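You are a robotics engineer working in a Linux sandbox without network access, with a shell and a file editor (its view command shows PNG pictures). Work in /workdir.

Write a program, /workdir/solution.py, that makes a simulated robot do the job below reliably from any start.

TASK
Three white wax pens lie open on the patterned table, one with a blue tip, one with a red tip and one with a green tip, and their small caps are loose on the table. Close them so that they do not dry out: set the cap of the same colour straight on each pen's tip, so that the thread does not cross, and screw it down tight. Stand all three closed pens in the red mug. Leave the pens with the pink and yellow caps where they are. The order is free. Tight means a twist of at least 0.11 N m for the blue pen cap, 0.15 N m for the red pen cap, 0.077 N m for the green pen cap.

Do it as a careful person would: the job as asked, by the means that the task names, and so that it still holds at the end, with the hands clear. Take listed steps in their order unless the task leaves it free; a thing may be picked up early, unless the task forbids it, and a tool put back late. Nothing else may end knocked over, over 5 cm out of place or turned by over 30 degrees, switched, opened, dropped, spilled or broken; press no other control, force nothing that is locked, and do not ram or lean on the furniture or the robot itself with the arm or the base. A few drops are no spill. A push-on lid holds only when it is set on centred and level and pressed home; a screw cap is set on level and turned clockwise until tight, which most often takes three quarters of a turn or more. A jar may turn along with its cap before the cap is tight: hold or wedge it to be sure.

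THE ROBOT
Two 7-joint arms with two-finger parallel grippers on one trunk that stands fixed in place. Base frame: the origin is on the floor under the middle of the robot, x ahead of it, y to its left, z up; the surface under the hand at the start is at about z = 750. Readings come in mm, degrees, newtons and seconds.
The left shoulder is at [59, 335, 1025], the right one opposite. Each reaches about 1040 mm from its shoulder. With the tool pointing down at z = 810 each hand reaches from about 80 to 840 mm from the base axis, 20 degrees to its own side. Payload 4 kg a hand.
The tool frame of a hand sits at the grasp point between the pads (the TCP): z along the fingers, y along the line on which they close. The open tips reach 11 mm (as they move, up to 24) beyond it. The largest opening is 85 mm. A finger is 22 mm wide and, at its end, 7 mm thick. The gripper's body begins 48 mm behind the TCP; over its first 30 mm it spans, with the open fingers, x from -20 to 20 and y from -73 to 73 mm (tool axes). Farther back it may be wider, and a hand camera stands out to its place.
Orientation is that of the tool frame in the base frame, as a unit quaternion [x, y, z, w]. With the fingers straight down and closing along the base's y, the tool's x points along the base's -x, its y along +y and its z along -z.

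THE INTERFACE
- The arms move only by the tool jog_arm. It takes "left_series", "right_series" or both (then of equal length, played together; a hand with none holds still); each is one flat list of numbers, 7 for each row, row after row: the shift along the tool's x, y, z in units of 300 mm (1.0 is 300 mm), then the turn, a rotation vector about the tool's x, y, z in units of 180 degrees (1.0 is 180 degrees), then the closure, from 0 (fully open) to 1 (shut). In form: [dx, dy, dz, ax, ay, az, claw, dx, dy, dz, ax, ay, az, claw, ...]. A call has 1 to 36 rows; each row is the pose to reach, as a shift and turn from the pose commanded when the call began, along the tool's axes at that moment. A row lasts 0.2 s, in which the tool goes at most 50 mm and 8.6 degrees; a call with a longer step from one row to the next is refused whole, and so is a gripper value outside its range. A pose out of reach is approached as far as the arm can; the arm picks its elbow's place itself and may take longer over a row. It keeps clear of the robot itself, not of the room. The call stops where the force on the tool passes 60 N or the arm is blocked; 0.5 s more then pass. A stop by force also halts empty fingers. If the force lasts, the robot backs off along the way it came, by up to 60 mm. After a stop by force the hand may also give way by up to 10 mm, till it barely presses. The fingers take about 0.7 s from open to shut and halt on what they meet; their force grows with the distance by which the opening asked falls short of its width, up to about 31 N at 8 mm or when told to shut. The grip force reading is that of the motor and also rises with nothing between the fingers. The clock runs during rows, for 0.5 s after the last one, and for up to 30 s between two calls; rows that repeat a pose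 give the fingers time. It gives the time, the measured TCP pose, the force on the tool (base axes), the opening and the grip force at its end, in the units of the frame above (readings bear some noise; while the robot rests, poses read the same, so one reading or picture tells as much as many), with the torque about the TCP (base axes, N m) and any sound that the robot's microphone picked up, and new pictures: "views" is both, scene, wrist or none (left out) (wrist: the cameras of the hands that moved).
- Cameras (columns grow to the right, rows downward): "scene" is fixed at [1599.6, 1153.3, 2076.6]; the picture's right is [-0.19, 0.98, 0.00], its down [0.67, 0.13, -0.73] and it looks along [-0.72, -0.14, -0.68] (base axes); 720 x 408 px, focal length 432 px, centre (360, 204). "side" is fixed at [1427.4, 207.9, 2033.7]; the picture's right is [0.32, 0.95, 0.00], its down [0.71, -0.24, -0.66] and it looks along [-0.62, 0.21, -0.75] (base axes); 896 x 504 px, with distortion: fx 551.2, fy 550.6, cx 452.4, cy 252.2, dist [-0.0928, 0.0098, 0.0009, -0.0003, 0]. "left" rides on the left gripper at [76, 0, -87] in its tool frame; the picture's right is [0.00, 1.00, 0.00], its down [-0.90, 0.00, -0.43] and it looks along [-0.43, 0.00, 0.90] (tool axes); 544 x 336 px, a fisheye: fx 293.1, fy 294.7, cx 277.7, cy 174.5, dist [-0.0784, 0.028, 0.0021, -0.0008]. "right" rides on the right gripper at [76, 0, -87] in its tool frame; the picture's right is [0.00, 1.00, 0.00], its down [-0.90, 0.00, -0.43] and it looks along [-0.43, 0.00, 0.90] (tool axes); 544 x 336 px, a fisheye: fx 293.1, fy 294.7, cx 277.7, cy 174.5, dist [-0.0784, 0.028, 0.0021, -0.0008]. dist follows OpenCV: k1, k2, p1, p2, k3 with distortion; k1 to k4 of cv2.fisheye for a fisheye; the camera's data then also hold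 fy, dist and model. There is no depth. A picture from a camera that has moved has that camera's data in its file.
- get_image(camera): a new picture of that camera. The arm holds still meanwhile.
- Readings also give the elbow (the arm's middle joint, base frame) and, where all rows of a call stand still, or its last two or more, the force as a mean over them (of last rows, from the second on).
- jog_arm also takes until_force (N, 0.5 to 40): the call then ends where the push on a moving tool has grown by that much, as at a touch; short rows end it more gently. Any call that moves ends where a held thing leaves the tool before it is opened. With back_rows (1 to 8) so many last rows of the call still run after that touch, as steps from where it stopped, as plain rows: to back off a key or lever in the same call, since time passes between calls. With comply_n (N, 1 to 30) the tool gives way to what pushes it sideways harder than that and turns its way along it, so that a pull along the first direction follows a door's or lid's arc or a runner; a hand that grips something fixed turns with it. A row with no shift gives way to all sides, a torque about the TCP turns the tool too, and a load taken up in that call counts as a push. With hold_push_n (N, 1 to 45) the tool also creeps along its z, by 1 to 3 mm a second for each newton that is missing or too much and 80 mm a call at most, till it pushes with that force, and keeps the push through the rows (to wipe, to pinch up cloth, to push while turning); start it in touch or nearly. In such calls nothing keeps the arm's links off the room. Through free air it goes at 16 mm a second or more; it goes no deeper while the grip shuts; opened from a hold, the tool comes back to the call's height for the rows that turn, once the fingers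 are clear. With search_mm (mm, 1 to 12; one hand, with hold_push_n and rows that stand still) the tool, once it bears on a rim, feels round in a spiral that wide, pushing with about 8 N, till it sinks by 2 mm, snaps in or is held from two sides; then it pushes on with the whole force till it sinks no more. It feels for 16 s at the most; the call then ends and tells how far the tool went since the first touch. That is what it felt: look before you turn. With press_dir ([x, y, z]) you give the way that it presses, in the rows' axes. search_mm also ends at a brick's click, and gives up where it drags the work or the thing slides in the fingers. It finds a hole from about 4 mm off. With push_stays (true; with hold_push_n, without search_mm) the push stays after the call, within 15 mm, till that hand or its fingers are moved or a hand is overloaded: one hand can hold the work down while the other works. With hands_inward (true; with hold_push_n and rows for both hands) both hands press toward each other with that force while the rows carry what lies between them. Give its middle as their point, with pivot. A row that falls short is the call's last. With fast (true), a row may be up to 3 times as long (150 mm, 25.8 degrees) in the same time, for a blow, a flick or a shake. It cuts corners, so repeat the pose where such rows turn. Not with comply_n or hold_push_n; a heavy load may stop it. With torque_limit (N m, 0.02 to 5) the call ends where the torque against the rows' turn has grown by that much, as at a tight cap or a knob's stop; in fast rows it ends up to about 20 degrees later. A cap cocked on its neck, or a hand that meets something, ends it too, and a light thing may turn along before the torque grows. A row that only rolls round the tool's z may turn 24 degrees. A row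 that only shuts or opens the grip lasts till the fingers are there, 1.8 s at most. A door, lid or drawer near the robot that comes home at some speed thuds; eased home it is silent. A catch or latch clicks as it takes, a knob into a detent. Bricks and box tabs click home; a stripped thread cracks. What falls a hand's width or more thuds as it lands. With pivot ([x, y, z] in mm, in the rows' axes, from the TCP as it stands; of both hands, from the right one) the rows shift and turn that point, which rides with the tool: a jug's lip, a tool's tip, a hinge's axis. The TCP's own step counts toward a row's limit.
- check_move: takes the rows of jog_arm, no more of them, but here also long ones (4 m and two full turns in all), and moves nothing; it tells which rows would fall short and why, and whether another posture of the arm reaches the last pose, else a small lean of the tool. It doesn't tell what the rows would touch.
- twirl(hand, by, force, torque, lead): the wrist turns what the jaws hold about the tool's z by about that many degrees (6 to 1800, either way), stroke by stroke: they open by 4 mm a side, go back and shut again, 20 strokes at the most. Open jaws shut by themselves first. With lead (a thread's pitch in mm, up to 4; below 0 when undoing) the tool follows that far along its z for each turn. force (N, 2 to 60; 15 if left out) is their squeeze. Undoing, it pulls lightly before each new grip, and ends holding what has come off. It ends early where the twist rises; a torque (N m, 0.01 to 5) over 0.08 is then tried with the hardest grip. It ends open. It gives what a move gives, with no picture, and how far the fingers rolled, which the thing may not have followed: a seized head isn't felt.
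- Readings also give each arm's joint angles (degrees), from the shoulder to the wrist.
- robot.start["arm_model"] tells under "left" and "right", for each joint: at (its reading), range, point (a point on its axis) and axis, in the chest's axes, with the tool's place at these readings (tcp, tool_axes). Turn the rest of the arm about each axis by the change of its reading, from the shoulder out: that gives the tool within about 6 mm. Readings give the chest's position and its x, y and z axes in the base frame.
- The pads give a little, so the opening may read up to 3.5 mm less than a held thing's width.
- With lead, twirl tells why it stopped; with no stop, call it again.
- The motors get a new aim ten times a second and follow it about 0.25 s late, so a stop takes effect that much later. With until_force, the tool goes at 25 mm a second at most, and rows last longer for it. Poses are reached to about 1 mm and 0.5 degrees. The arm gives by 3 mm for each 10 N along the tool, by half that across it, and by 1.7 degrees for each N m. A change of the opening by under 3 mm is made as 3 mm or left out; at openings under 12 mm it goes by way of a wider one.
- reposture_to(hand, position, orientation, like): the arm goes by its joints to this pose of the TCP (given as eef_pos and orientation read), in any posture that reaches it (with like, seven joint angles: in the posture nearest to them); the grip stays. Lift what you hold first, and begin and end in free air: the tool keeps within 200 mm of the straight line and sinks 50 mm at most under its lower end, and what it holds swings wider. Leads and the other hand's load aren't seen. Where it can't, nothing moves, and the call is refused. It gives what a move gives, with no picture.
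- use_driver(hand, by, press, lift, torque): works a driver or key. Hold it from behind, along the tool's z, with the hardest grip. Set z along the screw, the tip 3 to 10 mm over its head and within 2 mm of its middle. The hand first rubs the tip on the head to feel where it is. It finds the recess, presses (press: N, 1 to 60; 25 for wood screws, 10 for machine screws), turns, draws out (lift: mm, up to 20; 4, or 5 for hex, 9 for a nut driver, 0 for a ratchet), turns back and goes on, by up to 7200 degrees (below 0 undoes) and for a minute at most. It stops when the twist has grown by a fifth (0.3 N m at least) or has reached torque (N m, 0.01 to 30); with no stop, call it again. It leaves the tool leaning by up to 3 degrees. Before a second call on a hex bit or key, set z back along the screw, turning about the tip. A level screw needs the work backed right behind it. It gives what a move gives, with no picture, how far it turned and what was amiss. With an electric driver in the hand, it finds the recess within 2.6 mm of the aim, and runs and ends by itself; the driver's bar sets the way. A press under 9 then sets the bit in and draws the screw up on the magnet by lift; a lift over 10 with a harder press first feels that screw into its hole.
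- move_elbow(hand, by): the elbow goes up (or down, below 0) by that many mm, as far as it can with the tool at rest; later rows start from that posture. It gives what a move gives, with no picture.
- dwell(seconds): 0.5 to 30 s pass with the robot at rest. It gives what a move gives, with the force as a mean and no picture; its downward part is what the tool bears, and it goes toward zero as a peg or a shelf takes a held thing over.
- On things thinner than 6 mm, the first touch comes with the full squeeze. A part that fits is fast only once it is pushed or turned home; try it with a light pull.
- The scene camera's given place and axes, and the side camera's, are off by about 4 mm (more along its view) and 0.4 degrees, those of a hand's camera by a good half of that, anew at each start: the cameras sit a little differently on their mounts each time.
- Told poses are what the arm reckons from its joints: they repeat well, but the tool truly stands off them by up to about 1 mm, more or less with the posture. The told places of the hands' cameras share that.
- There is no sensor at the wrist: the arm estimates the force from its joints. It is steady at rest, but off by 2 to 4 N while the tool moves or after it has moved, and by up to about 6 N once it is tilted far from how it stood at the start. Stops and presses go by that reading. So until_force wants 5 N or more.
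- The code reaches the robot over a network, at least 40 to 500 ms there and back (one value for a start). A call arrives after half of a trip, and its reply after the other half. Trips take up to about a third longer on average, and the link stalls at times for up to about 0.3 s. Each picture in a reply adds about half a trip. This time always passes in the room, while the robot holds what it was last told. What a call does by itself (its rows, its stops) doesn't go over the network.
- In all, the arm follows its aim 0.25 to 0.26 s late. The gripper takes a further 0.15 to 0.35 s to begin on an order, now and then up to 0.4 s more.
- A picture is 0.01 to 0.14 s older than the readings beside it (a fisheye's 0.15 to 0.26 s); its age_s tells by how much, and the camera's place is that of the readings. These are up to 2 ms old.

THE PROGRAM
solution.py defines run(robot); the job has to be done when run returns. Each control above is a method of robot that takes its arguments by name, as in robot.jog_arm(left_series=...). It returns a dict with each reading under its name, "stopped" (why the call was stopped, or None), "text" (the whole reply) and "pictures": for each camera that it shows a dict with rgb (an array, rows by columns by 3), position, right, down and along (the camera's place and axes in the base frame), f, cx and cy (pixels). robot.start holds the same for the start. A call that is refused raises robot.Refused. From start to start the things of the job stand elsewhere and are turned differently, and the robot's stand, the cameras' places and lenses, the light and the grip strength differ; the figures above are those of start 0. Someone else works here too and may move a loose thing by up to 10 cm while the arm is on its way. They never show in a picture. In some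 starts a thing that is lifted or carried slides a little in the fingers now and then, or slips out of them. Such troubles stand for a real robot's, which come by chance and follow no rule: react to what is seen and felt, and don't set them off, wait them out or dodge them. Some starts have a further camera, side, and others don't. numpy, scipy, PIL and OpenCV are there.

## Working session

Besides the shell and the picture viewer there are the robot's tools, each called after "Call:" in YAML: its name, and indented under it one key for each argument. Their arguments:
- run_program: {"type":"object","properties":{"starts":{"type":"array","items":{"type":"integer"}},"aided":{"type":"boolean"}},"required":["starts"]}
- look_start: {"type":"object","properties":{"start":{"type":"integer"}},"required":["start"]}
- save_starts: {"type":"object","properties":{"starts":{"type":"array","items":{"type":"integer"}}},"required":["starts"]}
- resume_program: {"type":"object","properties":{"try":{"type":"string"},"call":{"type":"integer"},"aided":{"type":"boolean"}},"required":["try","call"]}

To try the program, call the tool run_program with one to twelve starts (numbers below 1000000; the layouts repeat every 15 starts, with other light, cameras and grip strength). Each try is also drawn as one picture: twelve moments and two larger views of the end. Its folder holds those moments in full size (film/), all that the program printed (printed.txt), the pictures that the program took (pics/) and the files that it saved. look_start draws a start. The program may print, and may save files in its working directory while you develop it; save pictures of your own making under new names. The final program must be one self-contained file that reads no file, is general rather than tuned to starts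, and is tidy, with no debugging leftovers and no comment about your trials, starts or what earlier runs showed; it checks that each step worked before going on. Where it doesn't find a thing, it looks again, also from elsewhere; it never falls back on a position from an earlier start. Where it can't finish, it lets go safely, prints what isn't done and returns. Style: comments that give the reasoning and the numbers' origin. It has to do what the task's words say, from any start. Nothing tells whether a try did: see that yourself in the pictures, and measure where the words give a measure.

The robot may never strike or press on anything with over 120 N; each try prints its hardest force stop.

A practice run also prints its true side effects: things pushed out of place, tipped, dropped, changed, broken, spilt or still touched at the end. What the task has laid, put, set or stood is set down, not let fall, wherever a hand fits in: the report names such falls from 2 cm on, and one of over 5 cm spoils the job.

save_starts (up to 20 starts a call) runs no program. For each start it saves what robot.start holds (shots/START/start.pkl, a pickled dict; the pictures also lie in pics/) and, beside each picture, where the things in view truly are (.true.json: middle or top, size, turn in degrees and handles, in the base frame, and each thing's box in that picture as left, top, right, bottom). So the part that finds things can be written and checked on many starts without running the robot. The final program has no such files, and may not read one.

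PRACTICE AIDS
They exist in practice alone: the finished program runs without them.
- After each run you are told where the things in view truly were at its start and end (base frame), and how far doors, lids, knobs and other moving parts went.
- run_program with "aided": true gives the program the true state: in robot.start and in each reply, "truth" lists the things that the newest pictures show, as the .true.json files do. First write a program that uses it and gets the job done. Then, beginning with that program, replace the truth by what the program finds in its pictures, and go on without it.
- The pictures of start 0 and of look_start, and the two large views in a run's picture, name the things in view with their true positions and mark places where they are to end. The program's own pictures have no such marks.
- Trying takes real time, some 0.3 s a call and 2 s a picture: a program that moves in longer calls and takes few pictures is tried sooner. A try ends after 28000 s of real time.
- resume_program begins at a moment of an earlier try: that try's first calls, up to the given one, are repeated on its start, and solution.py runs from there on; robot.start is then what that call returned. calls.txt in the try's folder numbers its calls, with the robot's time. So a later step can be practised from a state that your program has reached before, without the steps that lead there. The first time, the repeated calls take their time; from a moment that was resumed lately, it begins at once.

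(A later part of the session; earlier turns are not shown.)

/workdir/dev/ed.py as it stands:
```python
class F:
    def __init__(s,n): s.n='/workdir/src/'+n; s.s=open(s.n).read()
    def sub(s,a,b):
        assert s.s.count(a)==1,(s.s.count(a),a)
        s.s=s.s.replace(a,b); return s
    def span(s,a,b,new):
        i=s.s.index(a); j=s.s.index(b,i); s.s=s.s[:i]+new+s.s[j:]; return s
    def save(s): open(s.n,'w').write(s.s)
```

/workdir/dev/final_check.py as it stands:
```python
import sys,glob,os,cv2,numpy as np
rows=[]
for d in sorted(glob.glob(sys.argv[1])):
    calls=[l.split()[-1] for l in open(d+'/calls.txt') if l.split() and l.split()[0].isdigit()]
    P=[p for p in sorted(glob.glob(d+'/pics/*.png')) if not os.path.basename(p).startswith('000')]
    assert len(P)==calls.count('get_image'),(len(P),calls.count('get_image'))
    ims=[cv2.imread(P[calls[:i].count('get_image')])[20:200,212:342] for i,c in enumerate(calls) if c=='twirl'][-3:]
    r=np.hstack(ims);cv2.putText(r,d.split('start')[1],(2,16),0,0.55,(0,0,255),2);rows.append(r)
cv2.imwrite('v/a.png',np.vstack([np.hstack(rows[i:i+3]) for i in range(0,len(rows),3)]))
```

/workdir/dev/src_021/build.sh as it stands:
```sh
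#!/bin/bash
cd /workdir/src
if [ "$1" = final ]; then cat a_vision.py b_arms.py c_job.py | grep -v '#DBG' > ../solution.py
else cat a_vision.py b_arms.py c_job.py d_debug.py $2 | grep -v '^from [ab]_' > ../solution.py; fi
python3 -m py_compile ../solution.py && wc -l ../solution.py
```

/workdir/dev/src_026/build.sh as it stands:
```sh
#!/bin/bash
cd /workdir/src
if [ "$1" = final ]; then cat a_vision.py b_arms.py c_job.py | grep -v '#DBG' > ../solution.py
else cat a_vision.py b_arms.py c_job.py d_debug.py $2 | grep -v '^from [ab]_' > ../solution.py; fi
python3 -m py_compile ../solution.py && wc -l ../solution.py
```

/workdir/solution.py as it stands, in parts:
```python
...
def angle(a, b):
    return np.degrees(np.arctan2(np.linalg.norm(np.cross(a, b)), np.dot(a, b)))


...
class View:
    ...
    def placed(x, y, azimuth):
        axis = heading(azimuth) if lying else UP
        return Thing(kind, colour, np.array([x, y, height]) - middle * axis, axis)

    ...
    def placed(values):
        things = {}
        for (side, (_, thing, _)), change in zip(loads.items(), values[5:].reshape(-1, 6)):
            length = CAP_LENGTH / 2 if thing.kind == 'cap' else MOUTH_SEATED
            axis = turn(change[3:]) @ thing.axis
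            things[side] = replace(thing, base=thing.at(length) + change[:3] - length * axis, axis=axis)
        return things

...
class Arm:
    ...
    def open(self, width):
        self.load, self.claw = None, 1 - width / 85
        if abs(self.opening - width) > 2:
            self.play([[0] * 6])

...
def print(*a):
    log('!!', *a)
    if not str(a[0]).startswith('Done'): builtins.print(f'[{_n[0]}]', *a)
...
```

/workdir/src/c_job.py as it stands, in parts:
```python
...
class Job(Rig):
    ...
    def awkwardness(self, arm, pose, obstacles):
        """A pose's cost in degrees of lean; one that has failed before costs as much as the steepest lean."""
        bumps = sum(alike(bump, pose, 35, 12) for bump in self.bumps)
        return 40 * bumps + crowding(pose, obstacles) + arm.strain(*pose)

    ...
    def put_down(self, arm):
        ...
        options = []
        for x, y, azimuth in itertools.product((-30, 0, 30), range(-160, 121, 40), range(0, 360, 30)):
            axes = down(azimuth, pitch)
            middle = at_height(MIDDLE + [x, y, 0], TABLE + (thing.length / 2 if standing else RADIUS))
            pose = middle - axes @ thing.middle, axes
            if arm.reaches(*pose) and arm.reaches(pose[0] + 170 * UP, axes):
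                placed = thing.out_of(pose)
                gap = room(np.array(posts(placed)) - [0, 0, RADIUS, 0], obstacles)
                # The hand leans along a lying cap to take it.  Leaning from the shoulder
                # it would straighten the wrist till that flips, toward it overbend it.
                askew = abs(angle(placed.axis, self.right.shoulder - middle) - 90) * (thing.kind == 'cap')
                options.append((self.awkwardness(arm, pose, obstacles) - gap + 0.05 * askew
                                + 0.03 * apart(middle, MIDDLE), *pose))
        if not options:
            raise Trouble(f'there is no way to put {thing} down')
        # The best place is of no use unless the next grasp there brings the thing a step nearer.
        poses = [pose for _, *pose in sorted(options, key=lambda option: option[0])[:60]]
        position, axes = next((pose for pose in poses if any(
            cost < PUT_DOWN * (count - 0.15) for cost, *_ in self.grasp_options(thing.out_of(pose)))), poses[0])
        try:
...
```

```bash
cd /workdir/dev && python3 - <<'E'
from ed import F
F('c_job.py').span('''                # The hand leans along a lying cap''','''                options.append((self.awkwardness(arm, pose, obstacles) - gap''','''                # A pen that points at the right shoulder spares the left wrist a long roll.  A cap
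                # lies best side-on: leaning along it would else straighten the wrist till it flips.
                askew = abs(angle(placed.axis, self.right.shoulder - middle) - 90 * (thing.kind == 'cap'))
''').save()
E
cd .. && src/build.sh final && awk 'length>120' solution.py; grep -n "DBG\|log(\|pickle\|open(" solution.py | grep -v "arm.open\|right.open\|left.open\|self.open\|np.log\|def open"; python3 -m pyflakes solution.py 2>&1 | head; diff dev/solution_026.py solution.py
```

```text
1396 ../solution.py
python3.13: No module named pyflakes
317c317,318
<         The mouth has under 0.45 of the brightness of the lit plastic, the top over 0.55.
---
>         Facing up, a mouth has up to 0.56 of the lit plastic's brightness and a top
>         all of it.  Facing sideways, in the shade, they have under 0.46 and over 0.54.
321c322,323
<         return cap if self.mean(self.light, cap.points([(CAP_LENGTH, 6)])) >= 0.5 * lit else cap.flipped()
---
>         end = self.mean(self.light, cap.points([(CAP_LENGTH, 6)]))
>         return cap if end >= (0.5 if cap.lying else 0.7) * lit else cap.flipped()
425a428,432
> def by_its_ends(thing):
>     """Whether a thing, in the tool frame, lies along the line on which the fingers close."""
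>     return abs(thing.axis[1]) > 0.7
> 
> 
427a435,436
>     if by_its_ends(thing):
>         return thing
497a507
> AJAR = 31.0             # and half of that, still twice the error of a close look
503a514,517
> class Refusal(Trouble):
>     """The robot refused a call, and nothing moved."""
> 
> 
514c528
<     REACH = 712.0       # from shoulder to wrist; the stretched arm spans 735
---
>     STRETCHED = 735.0   # from there to the shoulder, with the elbow straight
550c564,567
<         return (300 - slack < np.linalg.norm(wrist - self.shoulder) < self.REACH + slack
---
>         span = np.linalg.norm(wrist - self.shoulder)
>         # The forearm leaves the line from the shoulder by half the elbow's bend.  The wrist's bend ends at 117.
>         bend = angle(wrist - self.shoulder, axes[:, 2]) - np.degrees(np.arccos(min(span / self.STRETCHED, 1)))
>         return (300 - slack < span < self.STRETCHED - 23 + slack and bend < 110 + slack
579c596
<     def swing(self, position, axes):
---
>     def swing(self, position, axes, joints=None, halvings=2):
581,583c598,610
<         reply = self.rig.call('reposture_to', hand=self.side, position=[float(value) for value in position],
<                               orientation=Rotation.from_matrix(axes).as_quat().tolist(),
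<                               like=self.posture(position, axes).tolist())
---
>         joints = self.posture(position, axes) if joints is None else joints
>         try:
>             self.rig.call('reposture_to', hand=self.side, position=[float(value) for value in position],
>                           orientation=Rotation.from_matrix(axes).as_quat().tolist(), like=joints.tolist())
>         except Refusal:
>             if not halvings:
>                 raise
>             # The robot refuses a way that sags or bulges too far.  Half of the way does so by a quarter.
>             halfway = (self.joints + joints) / 2
>             at, turned = self.tool_at(halfway)
>             at[2] = max(at[2], self.pose[0][2], position[2])
>             self.swing(at, turned, halfway, halvings - 1)
>             self.swing(position, axes, joints, halvings - 1)
585c612
<             raise Trouble(f'the {self.side} arm did not arrive: {reply["stopped"]}')
---
>             raise Trouble(f'the {self.side} arm did not arrive: {self.rig.readings["stopped"]}')
617c644
<             way = UP if self.reaches(position + (height - position[2]) * UP, axes) else -axes[:, 2]
---
>             way = UP if self.level or self.reaches(position + (height - position[2]) * UP, axes) else -axes[:, 2]
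629,630c656,657
<         if abs(self.opening - 2 * RADIUS) > 2.5:
<             width = self.opening
---
>         load, width = thing.into(self.pose), self.opening
>         if abs(width - (CAP_LENGTH if by_its_ends(load) else 2 * RADIUS)) > 2.5:
633c660
<         self.load = gripped(thing.into(self.pose))
---
>         self.load = gripped(load)
651c678
<             raise Trouble(f'{tool} was refused: {refusal}') from refusal
---
>             raise Refusal(f'{tool} was refused: {refusal}') from refusal
674a702
> PUT_DOWN = 100.0        # the cost of putting a thing down and taking it anew: more than that of any lean
734c762
<     """Ways to take a thing from the table across its axis, as (cost in degrees of lean, tool pose)."""
---
>     """Ways to take a thing from the table, as (cost in degrees of lean, tool pose)."""
735a764,768
>     if cap and thing.lying:     # if it has rolled against something, its ends are still free
>         for across, pitch, aside in itertools.product((90, -90), range(-30, 31, 10), (0, 6, -6)):
>             azimuth = azimuth_of(thing.axis) + across
>             axes = down(azimuth, pitch)
>             yield abs(pitch) + abs(aside), (thing.middle + aside * heading(azimuth) - (TIPS - 4.5) * axes[:, 2], axes)
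747a781,782
>         if thing.lying and not cap:     # up to 2 mm higher, lest they ruck up paper that a pen lies on
>             past = max(past - 2, min(past, 3.0))
768a804,805
>     if by_its_ends(load):
>         return 3, 0.0, False
793a831
>         self.felt = []          # posts where a finger may have met something unseen
871c909
<         return [post for thing in self.seen.values() if thing is not but for post in posts(thing)]
---
>         return self.felt + [post for thing in self.seen.values() if thing is not but for post in posts(thing)]
920,921c958,959
<     def choose_grasp(self, thing, looks):
<         """The arm and the pose to take a thing with, and whether that hand is already on the way.
---
>     def grasp_options(self, thing, looks=0):
>         """Ways to take a thing, as (cost, arm, pose, whether that hand is already on the way).
931,933c969,971
<                 load = thing.into(pose)
<                 put_downs = (0 if well_held(arm.side, load) else setting_down(load)[0]) + 2 * bool(arm.load)
<                 options.append((100 * put_downs + self.awkwardness(arm, pose, obstacles) + lean
---
>                 load, busy = thing.into(pose), bool(arm.load) and arm.load.key != thing.key
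>                 put_downs = (0 if well_held(arm.side, load) else setting_down(load)[0]) + 2 * busy
>                 options.append((PUT_DOWN * put_downs + self.awkwardness(arm, pose, obstacles) + lean
936,938c974
<         if not options:
<             raise Trouble(f'{thing} is out of reach')
<         return cheapest(options)
---
>         return options
944,945c980,984
<             for looks in range(8):
<                 arm, pose, on_the_way = self.choose_grasp(thing, looks)
---
>             for looks in range(7):      # odd, so that two views that contradict each other are given up in turn
>                 options = self.grasp_options(thing, looks)
>                 if not options:
>                     raise Trouble(f'{thing} is out of reach')
>                 arm, pose, on_the_way = cheapest(options)
953c992,993
<                     arm.open(OPEN)
---
>                     # The shorter the fingers' stroke, the less they drag what a pen lies on.
>                     arm.open(AJAR if close and thing.kind != 'cap' else OPEN)
961a1002
>                 self.felt += [(*arm.pose[0] + axes @ [0, y, TIPS], 8) for y in (OPEN / 2 + 4, -OPEN / 2 - 4)]
973c1014
<         _, pitch, standing = setting_down(thing)
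---
>         count, pitch, standing = setting_down(thing)
982,983c1023,1025
<                 # A lying cap is taken from the side of its top, which should thus face the shoulder.
<                 askew = angle(placed.axis, self.right.shoulder - middle)
---
>                 # A pen that points at the right shoulder spares the left wrist a long roll.  A cap
>                 # lies best side-on: leaning along it would else straighten the wrist till it flips.
>                 askew = abs(angle(placed.axis, self.right.shoulder - middle) - 90 * (thing.kind == 'cap'))
988c1030,1033
<         position, axes = cheapest(options)
---
>         # The best place is of no use unless the next grasp there brings the thing a step nearer.
>         poses = [pose for _, *pose in sorted(options, key=lambda option: option[0])[:60]]
>         position, axes = next((pose for pose in poses if any(
>             cost < PUT_DOWN * (count - 0.15) for cost, *_ in self.grasp_options(thing.out_of(pose)))), poses[0])
1214c1259
<         left.open(32)
---
>         left.open(AJAR)
1261c1306
<         right.open(32)
---
>         right.open(AJAR)
```

```bash
cd /workdir && cp solution.py dev/solution_035.py && rm -rf dev/src_035 && cp -r src dev/src_035 && python3 - <<'E'
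import ast,collections,re
s=open('solution.py').read(); t=ast.parse(s)
names=collections.Counter(re.findall(r'[A-Za-z_]\w*',s))
for n in ast.walk(t):
    if isinstance(n,(ast.FunctionDef,ast.ClassDef)) and names[n.name]<2: print('unused',n.name)
    if isinstance(n,ast.Name) and isinstance(n.ctx,ast.Store) and names[n.id]<2: print('unused',n.id)
E
```

```text
unused __str__
```

Call:
run_program:
  starts: [600,601,602,603,604,605,606,607,608,609,610,611]

```text
start 600: the program ran to its end; ended at 474 s after 225 calls; force stops 0; side effects: none; picture: runs/035_start600/film.png
truly, at the start (base frame, mm): blue wax pen middle [749.0, 63.0, 761.0], turned 110.0 degrees; mug top [388.0, -206.0, 757.0], turned -106.0 degrees; drying block middle [31.0, 2060.0, 823.0], turned 151.0 degrees; red wax pen middle [435.0, 230.0, 761.0], turned -90.0 degrees; green wax pen middle [435.0, 30.0, 761.0], turned -90.0 degrees; mug middle [383.0, -223.0, 797.0], turned -106.0 degrees; red pen cap middle [410.0, 130.0, 764.0], turned -90.0 degrees; sponge middle [620.0, -320.0, 766.0]; green pen cap middle [410.0, -70.0, 764.0], turned -90.0 degrees; blue pen cap middle [615.0, -90.0, 764.0], turned -90.0 degrees; plain candle middle [729.0, 158.0, 761.0], turned 101.0 degrees; dial middle [620.0, -450.0, 798.0], turned to 0.0 degrees (shut 0.0, open 355.0); kitchen timer middle [620.0, -450.0, 767.0], turned -90.0 degrees; stained paper towel middle [728.0, 87.0, 750.0], its own corners [[846.0, 75.0, 750.0], [688.0, 198.0, 750.0], [611.0, 99.0, 750.0], [769.0, -24.0, 750.0]], 100% lying open; pink wax pen middle [660.0, 500.0, 761.0], turned 84.0 degrees; gold palette middle [831.0, 245.0, 756.0], turned -90.0 degrees
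truly, at the end (base frame, mm): blue wax pen middle [402.0, -222.0, 812.0], turned -9.0 degrees; mug top [388.0, -206.0, 757.0], turned -106.0 degrees; drying block middle [31.0, 2060.0, 823.0], turned 151.0 degrees; red wax pen middle [393.0, -184.0, 812.0], turned 80.0 degrees; green wax pen middle [367.0, -208.0, 812.0], turned -11.0 degrees; blue pen cap middle [402.0, -222.0, 857.0], turned 60.0 degrees; green pen cap middle [367.0, -208.0, 857.0], turned 109.0 degrees; red pen cap middle [393.0, -184.0, 858.0], turned 160.0 degrees; mug middle [383.0, -223.0, 797.0], turned -106.0 degrees; sponge middle [620.0, -320.0, 766.0]; dial middle [620.0, -450.0, 798.0], turned to 0.0 degrees (shut 0.0, open 355.0); kitchen timer middle [620.0, -450.0, 767.0], turned -90.0 degrees; pink wax pen middle [660.0, 500.0, 761.0], turned 84.0 degrees; pink pen cap middle [705.0, 496.0, 761.0], turned 84.0 degrees; plain candle middle [729.0, 158.0, 761.0], turned 101.0 degrees; yellow wax pen middle [695.0, 558.0, 761.0], turned 97.0 degrees
truly, parts that move: dial turns from 0 (shut) to 355 (open) degrees: 0 at the start, 0 to 0 on the way, 0 at the end
Done: the blue pen is closed tight and stands in the mug
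Done: the green pen is closed tight and stands in the mug
Done: the red pen is closed tight and stands in the mug

start 601: the program ran to its end; ended at 479 s after 232 calls; force stops 0; side effects: none; picture: runs/035_start601/film.png
truly, at the start (base frame, mm): blue wax pen middle [749.0, 114.0, 761.0], turned 110.0 degrees; mug top [386.0, -154.0, 757.0], turned 125.0 degrees; drying block middle [-174.0, 2096.0, 823.0], turned -70.0 degrees; red wax pen middle [435.0, 280.0, 761.0], turned -90.0 degrees; green wax pen middle [435.0, 80.0, 761.0], turned -90.0 degrees; mug middle [376.0, -139.0, 797.0], turned 125.0 degrees; red pen cap middle [410.0, 180.0, 764.0], turned -90.0 degrees; plain candle middle [729.0, 209.0, 761.0], turned 101.0 degrees; pink wax pen middle [660.0, 551.0, 761.0], turned 84.0 degrees; green pen cap middle [410.0, -20.0, 764.0], turned -90.0 degrees; pink pen cap middle [704.0, 546.0, 761.0], turned 84.0 degrees; paper tissue middle [802.0, 406.0, 750.0], its own corners [[859.0, 452.0, 750.0], [739.0, 445.0, 750.0], [745.0, 360.0, 750.0], [864.0, 368.0, 750.0]], 100% lying open; cotton bud middle [771.0, 480.0, 752.0], turned 82.0 degrees; stained paper towel middle [728.0, 137.0, 750.0], its own corners [[845.0, 125.0, 750.0], [688.0, 248.0, 750.0], [611.0, 149.0, 750.0], [769.0, 26.0, 750.0]], 100% lying open; gold palette middle [831.0, 296.0, 756.0], turned -90.0 degrees; blue pen cap middle [615.0, -40.0, 764.0], turned -90.0 degrees
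truly, at the end (base frame, mm): blue wax pen middle [401.0, -168.0, 812.0], turned -9.0 degrees; mug top [386.0, -154.0, 757.0], turned 125.0 degrees; drying block middle [-174.0, 2096.0, 823.0], turned -70.0 degrees; red wax pen middle [396.0, -134.0, 812.0], turned -90.0 degrees; green wax pen middle [366.0, -154.0, 812.0], turned -10.0 degrees; blue pen cap middle [401.0, -168.0, 857.0], turned 67.0 degrees; green pen cap middle [366.0, -154.0, 857.0], turned 111.0 degrees; red pen cap middle [396.0, -134.0, 858.0], turned -13.0 degrees; mug middle [376.0, -139.0, 797.0], turned 125.0 degrees; dial middle [620.0, -400.0, 798.0], turned to 0.0 degrees (shut 0.0, open 355.0); sponge middle [620.0, -270.0, 766.0]; kitchen timer middle [620.0, -400.0, 767.0], turned -90.0 degrees; pink wax pen middle [660.0, 551.0, 761.0], turned 84.0 degrees; plain candle middle [729.0, 209.0, 761.0], turned 101.0 degrees
truly, parts that move: dial turns from 0 (shut) to 355 (open) degrees: 0 at the start, 0 to 0 on the way, 0 at the end
Done: the blue pen is closed tight and stands in the mug
Done: the green pen is closed tight and stands in the mug
Done: the red pen is closed tight and stands in the mug

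start 602: the program ran to its end; ended at 455 s after 224 calls; force stops 0; side effects: none; picture: runs/035_start602/film.png
truly, at the start (base frame, mm): blue wax pen middle [749.0, 14.0, 761.0], turned 110.0 degrees; mug top [556.0, -224.0, 757.0], turned -16.0 degrees; drying block middle [-115.0, 2008.0, 823.0], turned -16.0 degrees; red wax pen middle [435.0, 180.0, 761.0], turned -90.0 degrees; green wax pen middle [435.0, -20.0, 761.0], turned -90.0 degrees; mug middle [573.0, -229.0, 797.0], turned -16.0 degrees; green pen cap middle [410.0, -120.0, 764.0], turned -90.0 degrees; red pen cap middle [410.0, 80.0, 764.0], turned -90.0 degrees; blue pen cap middle [615.0, -140.0, 764.0], turned -90.0 degrees; sponge middle [620.0, -370.0, 766.0]; dial middle [620.0, -500.0, 798.0], turned to 0.0 degrees (shut 0.0, open 355.0); kitchen timer middle [620.0, -500.0, 767.0], turned -90.0 degrees; plain candle middle [729.0, 109.0, 761.0], turned 101.0 degrees; stained paper towel middle [728.0, 37.0, 750.0], its own corners [[845.0, 25.0, 750.0], [688.0, 148.0, 750.0], [611.0, 49.0, 750.0], [769.0, -74.0, 750.0]], 100% lying open
truly, at the end (base frame, mm): blue wax pen middle [537.0, -229.0, 812.0], turned 3.0 degrees; mug top [556.0, -224.0, 757.0], turned -16.0 degrees; drying block middle [-115.0, 2008.0, 823.0], turned -16.0 degrees; red wax pen middle [560.0, -202.0, 812.0], turned -79.0 degrees; green wax pen middle [573.0, -237.0, 812.0], turned 0.0 degrees; blue pen cap middle [537.0, -229.0, 858.0], turned 164.0 degrees; green pen cap middle [573.0, -237.0, 858.0], turned 77.0 degrees; red pen cap middle [560.0, -202.0, 858.0], turned -2.0 degrees; mug middle [573.0, -229.0, 797.0], turned -16.0 degrees; sponge middle [620.0, -370.0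, 766.0]; dial middle [620.0, -500.0, 798.0], turned to 0.0 degrees (shut 0.0, open 355.0); kitchen timer middle [620.0, -500.0, 767.0], turned -90.0 degrees; pink wax pen middle [660.0, 451.0, 761.0], turned 84.0 degrees; pink pen cap middle [704.0, 446.0, 761.0], turned 84.0 degrees; short candle middle [650.0, 562.0, 761.0], turned 101.0 degrees; yellow wax pen middle [695.0, 508.0, 761.0], turned 97.0 degrees
truly, parts that move: dial turns from 0 (shut) to 355 (open) degrees: 0 at the start, 0 to 0 on the way, 0 at the end
Done: the blue pen is closed tight and stands in the mug
Done: the green pen is closed tight and stands in the mug
Done: the red pen is closed tight and stands in the mug

start 603: the program ran to its end; ended at 499 s after 225 calls; force stops 0; side effects: none; picture: runs/035_start603/film.png
truly, at the start (base frame, mm): blue wax pen middle [799.0, 63.0, 761.0], turned 110.0 degrees; mug top [521.0, -390.0, 757.0], turned 155.0 degrees; drying block middle [67.0, 2051.0, 823.0], turned 33.0 degrees; red wax pen middle [485.0, 230.0, 761.0], turned -90.0 degrees; green wax pen middle [485.0, 30.0, 761.0], turned -90.0 degrees; mug middle [505.0, -382.0, 797.0], turned 155.0 degrees; green pen cap middle [460.0, -70.0, 764.0], turned -90.0 degrees; red pen cap middle [460.0, 130.0, 764.0], turned -90.0 degrees; sponge middle [670.0, -320.0, 766.0]; blue pen cap middle [665.0, -90.0, 764.0], turned -90.0 degrees; dial middle [670.0, -450.0, 798.0], turned to 0.0 degrees (shut 0.0, open 355.0); kitchen timer middle [670.0, -450.0, 767.0], turned -90.0 degrees; plain candle middle [779.0, 158.0, 761.0], turned 101.0 degrees
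truly, at the end (base frame, mm): blue wax pen middle [540.0, -399.0, 812.0], turned 25.0 degrees; mug top [521.0, -390.0, 757.0], turned 155.0 degrees; drying block middle [67.0, 2051.0, 823.0], turned 33.0 degrees; red wax pen middle [523.0, -369.0, 812.0], turned 100.0 degrees; green wax pen middle [502.0, -396.0, 812.0], turned 10.0 degrees; green pen cap middle [502.0, -396.0, 858.0], turned 87.0 degrees; red pen cap middle [523.0, -369.0, 857.0], turned 175.0 degrees; blue pen cap middle [540.0, -399.0, 858.0], turned 86.0 degrees; mug middle [505.0, -382.0, 797.0], turned 155.0 degrees; dial middle [670.0, -450.0, 798.0], turned to 0.0 degrees (shut 0.0, open 355.0); sponge middle [670.0, -320.0, 766.0]; kitchen timer middle [670.0, -450.0, 767.0], turned -90.0 degrees; pink wax pen middle [710.0, 500.0, 761.0], turned 84.0 degrees
truly, parts that move: dial turns from 0 (shut) to 355 (open) degrees: 0 at the start, 0 to 0 on the way, 0 at the end
Done: the blue pen is closed tight and stands in the mug
Done: the green pen is closed tight and stands in the mug
Done: the red pen is closed tight and stands in the mug

start 604: the program ran to its end; ended at 504 s after 235 calls; force stops 0; side effects: none; picture: runs/035_start604/film.png
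truly, at the start (base frame, mm): blue wax pen middle [749.0, 14.0, 761.0], turned 110.0 degrees; mug top [496.0, -186.0, 757.0], turned 12.0 degrees; drying block middle [63.0, 2007.0, 823.0], turned -13.0 degrees; red wax pen middle [435.0, 180.0, 761.0], turned -90.0 degrees; green wax pen middle [435.0, -20.0, 761.0], turned -90.0 degrees; mug middle [514.0, -182.0, 797.0], turned 12.0 degrees; green pen cap middle [410.0, -120.0, 764.0], turned -90.0 degrees; sponge middle [620.0, -370.0, 766.0]; blue pen cap middle [615.0, -140.0, 764.0], turned -90.0 degrees; red pen cap middle [410.0, 80.0, 764.0], turned -90.0 degrees; dial middle [620.0, -500.0, 798.0], turned to 0.0 degrees (shut 0.0, open 355.0); kitchen timer middle [620.0, -500.0, 767.0], turned -90.0 degrees; plain candle middle [729.0, 109.0, 761.0], turned 101.0 degrees; pink wax pen middle [660.0, 451.0, 761.0], turned 84.0 degrees; pink pen cap middle [704.0, 446.0, 761.0], turned 84.0 degrees; stained paper towel middle [728.0, 37.0, 750.0], its own corners [[845.0, 25.0, 750.0], [688.0, 148.0, 750.0], [611.0, 49.0, 750.0], [769.0, -74.0, 750.0]], 100% lying open
truly, at the end (base frame, mm): blue wax pen middle [509.0, -202.0, 812.0], turned -8.0 degrees; mug top [496.0, -186.0, 757.0], turned 12.0 degrees; drying block middle [63.0, 2007.0, 823.0], turned -13.0 degrees; red wax pen middle [499.0, -164.0, 812.0], turned -93.0 degrees; green wax pen middle [474.0, -187.0, 812.0], turned -9.0 degrees; green pen cap middle [474.0, -187.0, 858.0], turned 82.0 degrees; blue pen cap middle [509.0, -202.0, 857.0], turned 180.0 degrees; red pen cap middle [499.0, -164.0, 858.0], turned -12.0 degrees; mug middle [514.0, -182.0, 797.0], turned 12.0 degrees; sponge middle [620.0, -370.0, 766.0]; dial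 middle [620.0, -500.0, 798.0], turned to 0.0 degrees (shut 0.0, open 355.0); kitchen timer middle [620.0, -500.0, 767.0], turned -90.0 degrees; pink wax pen middle [660.0, 451.0, 761.0], turned 84.0 degrees; pink pen cap middle [704.0, 446.0, 761.0], turned 84.0 degrees; short candle middle [650.0, 562.0, 761.0], turned 101.0 degrees; yellow wax pen middle [695.0, 508.0, 761.0], turned 97.0 degrees
truly, parts that move: dial turns from 0 (shut) to 355 (open) degrees: 0 at the start, 0 to 0 on the way, 0 at the end
Trouble: the blue open pen is not where it was seen
Done: the blue pen is closed tight and stands in the mug
Done: the green pen is closed tight and stands in the mug
Done: the red pen is closed tight and stands in the mug

start 605: the program ran to its end; ended at 482 s after 225 calls; force stops 0; side effects: none; picture: runs/035_start605/film.png
truly, at the start (base frame, mm): blue wax pen middle [749.0, 14.0, 761.0], turned 110.0 degrees; mug top [711.0, -251.0, 757.0], turned 75.0 degrees; drying block middle [-51.0, 1990.0, 823.0], turned -82.0 degrees; red wax pen middle [435.0, 180.0, 761.0], turned -90.0 degrees; green wax pen middle [435.0, -20.0, 761.0], turned -90.0 degrees; red pen cap middle [410.0, 80.0, 764.0], turned -90.0 degrees; green pen cap middle [410.0, -120.0, 764.0], turned -90.0 degrees; plain candle middle [729.0, 109.0, 761.0], turned 101.0 degrees; blue pen cap middle [615.0, -140.0, 764.0], turned -90.0 degrees; pink wax pen middle [660.0, 451.0, 761.0], turned 84.0 degrees; stained paper towel middle [728.0, 37.0, 750.0], its own corners [[845.0, 25.0, 750.0], [688.0, 148.0, 750.0], [611.0, 49.0, 750.0], [769.0, -74.0, 750.0]], 100% lying open; pink pen cap middle [704.0, 446.0, 761.0], turned 84.0 degrees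; paper tissue middle [802.0, 306.0, 750.0], its own corners [[859.0, 352.0, 750.0], [739.0, 345.0, 750.0], [745.0, 260.0, 750.0], [864.0, 268.0, 750.0]], 100% lying open; cotton bud middle [771.0, 380.0, 752.0], turned 82.0 degrees; sponge middle [620.0, -370.0, 766.0]; mug middle [716.0, -234.0, 797.0], turned 75.0 degrees
truly, at the end (base frame, mm): blue wax pen middle [695.0, -265.0, 812.0], turned 35.0 degrees; mug top [711.0, -251.0, 757.0], turned 75.0 degrees; drying block middle [-51.0, 1990.0, 823.0], turned -82.0 degrees; red wax pen middle [704.0, -231.0, 812.0], turned -60.0 degrees; green wax pen middle [729.0, -258.0, 812.0], turned 30.0 degrees; sponge middle [620.0, -370.0, 766.0]; blue pen cap middle [695.0, -265.0, 857.0], turned 104.0 degrees; dial middle [620.0, -500.0, 798.0], turned to 0.0 degrees (shut 0.0, open 355.0); red pen cap middle [705.0, -231.0, 858.0], turned 17.0 degrees; kitchen timer middle [620.0, -500.0, 767.0], turned -90.0 degrees; green pen cap middle [729.0, -258.0, 858.0], turned 107.0 degrees; pink wax pen middle [660.0, 451.0, 761.0], turned 84.0 degrees; mug middle [716.0, -234.0, 797.0], turned 75.0 degrees; pink pen cap middle [704.0, 446.0, 761.0], turned 84.0 degrees; short candle middle [650.0, 562.0, 761.0], turned 101.0 degrees; yellow wax pen middle [695.0, 508.0, 761.0], turned 97.0 degrees
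truly, parts that move: dial turns from 0 (shut) to 355 (open) degrees: 0 at the start, 0 to 0 on the way, 0 at the end; kitchen scale tare button slides from 0 (shut) to 2 (open) mm: -0 at the start, -0 to -0 on the way, -0 at the end
Done: the blue pen is closed tight and stands in the mug
Done: the green pen is closed tight and stands in the mug
Done: the red pen is closed tight and stands in the mug

start 606: the program ran to its end; ended at 482 s after 236 calls; force stops 0; side effects: none; picture: runs/035_start606/film.png
truly, at the start (base frame, mm): blue wax pen middle [799.0, 63.0, 761.0], turned 110.0 degrees; mug top [594.0, -183.0, 757.0], turned -162.0 degrees; drying block middle [-58.0, 2046.0, 823.0], turned -36.0 degrees; red wax pen middle [485.0, 230.0, 761.0], turned -90.0 degrees; green wax pen middle [485.0, 30.0, 761.0], turned -90.0 degrees; red pen cap middle [460.0, 130.0, 764.0], turned -90.0 degrees; mug middle [577.0, -189.0, 797.0], turned -162.0 degrees; green pen cap middle [460.0, -70.0, 764.0], turned -90.0 degrees; sponge middle [670.0, -320.0, 766.0]; blue pen cap middle [665.0, -90.0, 764.0], turned -90.0 degrees; plain candle middle [779.0, 158.0, 761.0], turned 101.0 degrees; dial middle [670.0, -450.0, 798.0], turned to 0.0 degrees (shut 0.0, open 355.0); stained paper towel middle [778.0, 87.0, 750.0], its own corners [[896.0, 75.0, 750.0], [738.0, 198.0, 750.0], [661.0, 99.0, 750.0], [819.0, -24.0, 750.0]], 100% lying open; kitchen timer middle [670.0, -450.0, 767.0], turned -90.0 degrees
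truly, at the end (base frame, mm): blue wax pen middle [572.0, -189.0, 812.0], turned 13.0 degrees; mug top [594.0, -183.0, 757.0], turned -162.0 degrees; drying block middle [-58.0, 2046.0, 823.0], turned -36.0 degrees; red wax pen middle [595.0, -161.0, 812.0], turned -80.0 degrees; green wax pen middle [610.0, -194.0, 812.0], turned 0.0 degrees; blue pen cap middle [572.0, -189.0, 857.0], turned -168.0 degrees; green pen cap middle [610.0, -194.0, 858.0], turned 80.0 degrees; red pen cap middle [595.0, -161.0, 858.0], turned 1.0 degrees; mug middle [577.0, -188.0, 797.0], turned -162.0 degrees; dial middle [670.0, -450.0, 798.0], turned to 0.0 degrees (shut 0.0, open 355.0); sponge middle [670.0, -320.0, 766.0]; kitchen timer middle [670.0, -450.0, 767.0], turned -90.0 degrees; pink wax pen middle [710.0, 500.0, 761.0], turned 84.0 degrees
truly, parts that move: dial turns from 0 (shut) to 355 (open) degrees: 0 at the start, 0 to 0 on the way, 0 at the end
Done: the blue pen is closed tight and stands in the mug
Done: the green pen is closed tight and stands in the mug
Done: the red pen is closed tight and stands in the mug

start 607: the program ran to its end; ended at 521 s after 225 calls; force stops 0; side effects: none; picture: runs/035_start607/film.png
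truly, at the start (base frame, mm): blue wax pen middle [799.0, 13.0, 761.0], turned 110.0 degrees; mug top [476.0, -366.0, 757.0], turned -65.0 degrees; drying block middle [102.0, 1991.0, 823.0], turned -77.0 degrees; red wax pen middle [485.0, 180.0, 761.0], turned -90.0 degrees; green wax pen middle [485.0, -20.0, 761.0], turned -90.0 degrees; red pen cap middle [460.0, 80.0, 764.0], turned -90.0 degrees; mug middle [484.0, -382.0, 797.0], turned -65.0 degrees; plain candle middle [779.0, 108.0, 761.0], turned 101.0 degrees; green pen cap middle [460.0, -120.0, 764.0], turned -90.0 degrees; stained paper towel middle [778.0, 37.0, 750.0], its own corners [[896.0, 25.0, 750.0], [738.0, 148.0, 750.0], [661.0, 49.0, 750.0], [819.0, -74.0, 750.0]], 100% lying open; blue pen cap middle [665.0, -140.0, 764.0], turned -90.0 degrees; sponge middle [670.0, -370.0, 766.0]; dial middle [670.0, -500.0, 798.0], turned to 0.0 degrees (shut 0.0, open 355.0); kitchen timer middle [670.0, -500.0, 767.0], turned -90.0 degrees; napkin scrap middle [875.0, 52.0, 750.0], its own corners [[861.0, 55.0, 750.0], [882.0, 39.0, 750.0], [889.0, 48.0, 750.0], [868.0, 65.0, 750.0]], 100% lying open; gold palette middle [881.0, 195.0, 756.0], turned -90.0 degrees
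truly, at the end (base frame, mm): blue wax pen middle [492.0, -378.0, 812.0], turned 15.0 degrees; mug top [476.0, -366.0, 757.0], turned -65.0 degrees; drying block middle [102.0, 1991.0, 823.0], turned -77.0 degrees; red wax pen middle [477.0, -345.0, 812.0], turned -79.0 degrees; green wax pen middle [456.0, -372.0, 812.0], turned 0.0 degrees; green pen cap middle [456.0, -373.0, 858.0], turned 77.0 degrees; red pen cap middle [477.0, -345.0, 858.0], turned -3.0 degrees; blue pen cap middle [492.0, -378.0, 857.0], turned 77.0 degrees; mug middle [484.0, -382.0, 797.0], turned -65.0 degrees; sponge middle [670.0, -370.0, 766.0]; dial middle [670.0, -500.0, 798.0], turned to 0.0 degrees (shut 0.0, open 355.0); kitchen timer middle [670.0, -500.0, 767.0], turned -90.0 degrees; pink wax pen middle [710.0, 450.0, 761.0], turned 84.0 degrees
truly, parts that move: dial turns from 0 (shut) to 355 (open) degrees: 0 at the start, 0 to 0 on the way, 0 at the end
Done: the blue pen is closed tight and stands in the mug
Done: the green pen is closed tight and stands in the mug
Done: the red pen is closed tight and stands in the mug

start 608: the program ran to its end; ended at 477 s after 231 calls; force stops 0; side effects: none; picture: runs/035_start608/film.png
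truly, at the start (base frame, mm): blue wax pen middle [799.0, 14.0, 761.0], turned 110.0 degrees; mug top [533.0, -347.0, 757.0], turned 71.0 degrees; drying block middle [12.0, 2020.0, 823.0], turned -110.0 degrees; red wax pen middle [485.0, 180.0, 761.0], turned -90.0 degrees; green wax pen middle [485.0, -20.0, 761.0], turned -90.0 degrees; mug middle [539.0, -330.0, 797.0], turned 71.0 degrees; red pen cap middle [460.0, 80.0, 764.0], turned -90.0 degrees; green pen cap middle [460.0, -120.0, 764.0], turned -90.0 degrees; blue pen cap middle [665.0, -140.0, 764.0], turned -90.0 degrees; sponge middle [670.0, -370.0, 766.0]; plain candle middle [779.0, 109.0, 761.0], turned 101.0 degrees; dial middle [670.0, -500.0, 798.0], turned to 0.0 degrees (shut 0.0, open 355.0); kitchen timer middle [670.0, -500.0, 767.0], turned -90.0 degrees; stained paper towel middle [778.0, 37.0, 750.0], its own corners [[895.0, 25.0, 750.0], [738.0, 148.0, 750.0], [661.0, 49.0, 750.0], [819.0, -74.0, 750.0]], 100% lying open; pink wax pen middle [710.0, 451.0, 761.0], turned 84.0 degrees; pink pen cap middle [754.0, 446.0, 761.0], turned 84.0 degrees
truly, at the end (base frame, mm): blue wax pen middle [514.0, -351.0, 812.0], turned 16.0 degrees; mug top [533.0, -347.0, 757.0], turned 71.0 degrees; drying block middle [12.0, 2020.0, 823.0], turned -110.0 degrees; red wax pen middle [536.0, -325.0, 812.0], turned 95.0 degrees; green wax pen middle [549.0, -359.0, 812.0], turned 6.0 degrees; blue pen cap middle [514.0, -351.0, 858.0], turned 81.0 degrees; red pen cap middle [536.0, -325.0, 858.0], turned 172.0 degrees; green pen cap middle [549.0, -359.0, 858.0], turned 82.0 degrees; mug middle [539.0, -330.0, 797.0], turned 71.0 degrees; sponge middle [670.0, -370.0, 766.0]; dial middle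 [670.0, -500.0, 798.0], turned to 0.0 degrees (shut 0.0, open 355.0); kitchen timer middle [670.0, -500.0, 767.0], turned -90.0 degrees; pink wax pen middle [710.0, 451.0, 761.0], turned 84.0 degrees
truly, parts that move: dial turns from 0 (shut) to 355 (open) degrees: 0 at the start, 0 to 0 on the way, 0 at the end
Done: the blue pen is closed tight and stands in the mug
Done: the green pen is closed tight and stands in the mug
Done: the red pen is closed tight and stands in the mug

start 609: the program ran to its end; ended at 580 s after 245 calls; force stops 0; side effects: none; picture: runs/035_start609/film.png
truly, at the start (base frame, mm): blue wax pen middle [749.0, 64.0, 761.0], turned 110.0 degrees; mug top [396.0, -346.0, 757.0], turned 72.0 degrees; drying block middle [-63.0, 2047.0, 823.0], turned 38.0 degrees; red wax pen middle [435.0, 230.0, 761.0], turned -90.0 degrees; green wax pen middle [435.0, 30.0, 761.0], turned -90.0 degrees; blue pen cap middle [615.0, -90.0, 764.0], turned -90.0 degrees; green pen cap middle [410.0, -70.0, 764.0], turned -90.0 degrees; mug middle [401.0, -329.0, 797.0], turned 72.0 degrees; sponge middle [620.0, -320.0, 766.0]; red pen cap middle [410.0, 130.0, 764.0], turned -90.0 degrees; dial middle [620.0, -450.0, 798.0], turned to 0.0 degrees (shut 0.0, open 355.0); kitchen timer middle [620.0, -450.0, 767.0], turned -90.0 degrees; plain candle middle [729.0, 159.0, 761.0], turned 101.0 degrees; stained paper towel middle [728.0, 87.0, 750.0], its own corners [[845.0, 75.0, 750.0], [688.0, 198.0, 750.0], [611.0, 99.0, 750.0], [769.0, -24.0, 750.0]], 100% lying open; pink wax pen middle [660.0, 501.0, 761.0], turned 84.0 degrees; crumpled tissue middle [823.0, 10.0, 757.0]
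truly, at the end (base frame, mm): blue wax pen middle [375.0, -346.0, 812.0], turned 0.0 degrees; mug top [396.0, -346.0, 757.0], turned 72.0 degrees; drying block middle [-63.0, 2047.0, 823.0], turned 38.0 degrees; red wax pen middle [400.0, -324.0, 812.0], turned -90.0 degrees; green wax pen middle [411.0, -360.0, 812.0], turned -10.0 degrees; red pen cap middle [400.0, -324.0, 858.0], turned -7.0 degrees; blue pen cap middle [375.0, -346.0, 857.0], turned 65.0 degrees; green pen cap middle [411.0, -360.0, 858.0], turned 67.0 degrees; mug middle [401.0, -329.0, 797.0], turned 72.0 degrees; dial middle [620.0, -450.0, 798.0], turned to 0.0 degrees (shut 0.0, open 355.0); sponge middle [620.0, -320.0, 766.0]; kitchen timer middle [620.0, -450.0, 767.0], turned -90.0 degrees; pink wax pen middle [660.0, 501.0, 761.0], turned 84.0 degrees; pink pen cap middle [704.0, 496.0, 761.0], turned 84.0 degrees; plain candle middle [729.0, 159.0, 761.0], turned 101.0 degrees; yellow wax pen middle [695.0, 558.0, 761.0], turned 97.0 degrees
truly, parts that move: dial turns from 0 (shut) to 355 (open) degrees: 0 at the start, 0 to 0 on the way, 0 at the end
Done: the blue pen is closed tight and stands in the mug
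Done: the green pen is closed tight and stands in the mug
Done: the red pen is closed tight and stands in the mug

start 610: the program ran to its end; ended at 535 s after 226 calls; force stops 0; side effects: none; picture: runs/035_start610/film.png
truly, at the start (base frame, mm): blue wax pen middle [749.0, 63.0, 761.0], turned 110.0 degrees; mug top [377.0, -163.0, 757.0], turned -96.0 degrees; drying block middle [-9.0, 2060.0, 823.0], turned -49.0 degrees; red wax pen middle [435.0, 230.0, 761.0], turned -90.0 degrees; green wax pen middle [435.0, 30.0, 761.0], turned -90.0 degrees; mug middle [375.0, -181.0, 797.0], turned -96.0 degrees; red pen cap middle [410.0, 130.0, 764.0], turned -90.0 degrees; pink wax pen middle [660.0, 500.0, 761.0], turned 84.0 degrees; plain candle middle [729.0, 158.0, 761.0], turned 101.0 degrees; green pen cap middle [410.0, -70.0, 764.0], turned -90.0 degrees; pink pen cap middle [705.0, 496.0, 761.0], turned 84.0 degrees; cotton bud middle [771.0, 430.0, 752.0], turned 82.0 degrees; paper tissue middle [802.0, 356.0, 750.0], its own corners [[859.0, 402.0, 750.0], [739.0, 395.0, 750.0], [745.0, 310.0, 750.0], [864.0, 317.0, 750.0]], 100% lying open; yellow wax pen middle [695.0, 558.0, 761.0], turned 97.0 degrees; stained paper towel middle [728.0, 87.0, 750.0], its own corners [[846.0, 75.0, 750.0], [688.0, 198.0, 750.0], [611.0, 99.0, 750.0], [769.0, -24.0, 750.0]], 100% lying open; gold palette middle [831.0, 245.0, 756.0], turned -90.0 degrees
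truly, at the end (base frame, mm): blue wax pen middle [390.0, -181.0, 812.0], turned -1.0 degrees; mug top [377.0, -163.0, 757.0], turned -96.0 degrees; drying block middle [-9.0, 2060.0, 823.0], turned -49.0 degrees; red wax pen middle [377.0, -145.0, 812.0], turned -90.0 degrees; green wax pen middle [355.0, -167.0, 812.0], turned -10.0 degrees; blue pen cap middle [390.0, -181.0, 857.0], turned 66.0 degrees; green pen cap middle [355.0, -167.0, 858.0], turned 143.0 degrees; red pen cap middle [377.0, -145.0, 858.0], turned -12.0 degrees; mug middle [375.0, -181.0, 797.0], turned -96.0 degrees; dial middle [620.0, -450.0, 798.0], turned to 0.0 degrees (shut 0.0, open 355.0); sponge middle [620.0, -320.0, 766.0]; kitchen timer middle [620.0, -450.0, 767.0], turned -90.0 degrees; pink wax pen middle [660.0, 500.0, 761.0], turned 84.0 degrees; pink pen cap middle [705.0, 496.0, 761.0], turned 84.0 degrees; yellow wax pen middle [695.0, 558.0, 761.0], turned 97.0 degrees; plain candle middle [729.0, 158.0, 761.0], turned 101.0 degrees
truly, parts that move: dial turns from 0 (shut) to 355 (open) degrees: 0 at the start, 0 to 0 on the way, 0 at the end
Done: the blue pen is closed tight and stands in the mug
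Done: the green pen is closed tight and stands in the mug
Done: the red pen is closed tight and stands in the mug

start 611: the program ran to its end; ended at 560 s after 245 calls; force stops 0; side effects: none; picture: runs/035_start611/film.png
truly, at the start (base frame, mm): blue wax pen middle [699.0, 63.0, 761.0], turned 110.0 degrees; mug top [336.0, -289.0, 757.0], turned -35.0 degrees; drying block middle [-141.0, 2073.0, 823.0], turned -87.0 degrees; red wax pen middle [385.0, 230.0, 761.0], turned -90.0 degrees; green wax pen middle [385.0, 30.0, 761.0], turned -90.0 degrees; sponge middle [570.0, -320.0, 766.0]; blue pen cap middle [565.0, -90.0, 764.0], turned -90.0 degrees; mug middle [351.0, -299.0, 797.0], turned -35.0 degrees; red pen cap middle [360.0, 130.0, 764.0], turned -90.0 degrees; plain candle middle [679.0, 158.0, 761.0], turned 101.0 degrees; green pen cap middle [360.0, -70.0, 764.0], turned -90.0 degrees; dial middle [570.0, -450.0, 798.0], turned to 0.0 degrees (shut 0.0, open 355.0); stained paper towel middle [678.0, 87.0, 750.0], its own corners [[796.0, 75.0, 750.0], [638.0, 198.0, 750.0], [561.0, 99.0, 750.0], [719.0, -24.0, 750.0]], 100% lying open; kitchen timer middle [570.0, -450.0, 767.0], turned -90.0 degrees; gold palette middle [781.0, 245.0, 756.0], turned -90.0 degrees; paper tissue middle [752.0, 356.0, 750.0], its own corners [[809.0, 402.0, 750.0], [689.0, 395.0, 750.0], [695.0, 310.0, 750.0], [814.0, 317.0, 750.0]], 100% lying open
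truly, at the end (base frame, mm): blue wax pen middle [315.0, -291.0, 812.0], turned -9.0 degrees; mug top [336.0, -289.0, 757.0], turned -35.0 degrees; drying block middle [-141.0, 2073.0, 823.0], turned -87.0 degrees; red wax pen middle [340.0, -267.0, 812.0], turned 81.0 degrees; green wax pen middle [350.0, -305.0, 812.0], turned -10.0 degrees; green pen cap middle [350.0, -305.0, 858.0], turned 69.0 degrees; red pen cap middle [340.0, -267.0, 857.0], turned 156.0 degrees; blue pen cap middle [315.0, -291.0, 858.0], turned 67.0 degrees; mug middle [351.0, -299.0, 797.0], turned -35.0 degrees; dial middle [570.0, -450.0, 798.0], turned to 0.0 degrees (shut 0.0, open 355.0); sponge middle [570.0, -320.0, 766.0]; kitchen timer middle [570.0, -450.0, 767.0], turned -90.0 degrees; pink wax pen middle [610.0, 500.0, 761.0], turned 84.0 degrees; pink pen cap middle [655.0, 496.0, 761.0], turned 84.0 degrees; plain candle middle [679.0, 158.0, 761.0], turned 101.0 degrees; yellow wax pen middle [645.0, 558.0, 761.0], turned 97.0 degrees
truly, parts that move: dial turns from 0 (shut) to 355 (open) degrees: 0 at the start, 0 to 0 on the way, 0 at the end
Done: the blue pen is closed tight and stands in the mug
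Done: the green pen is closed tight and stands in the mug
Done: the red pen is closed tight and stands in the mug
```

```bash
cd /workdir && python3 dev/final_check.py 'runs/035_*'
```

```text
(no output)
```

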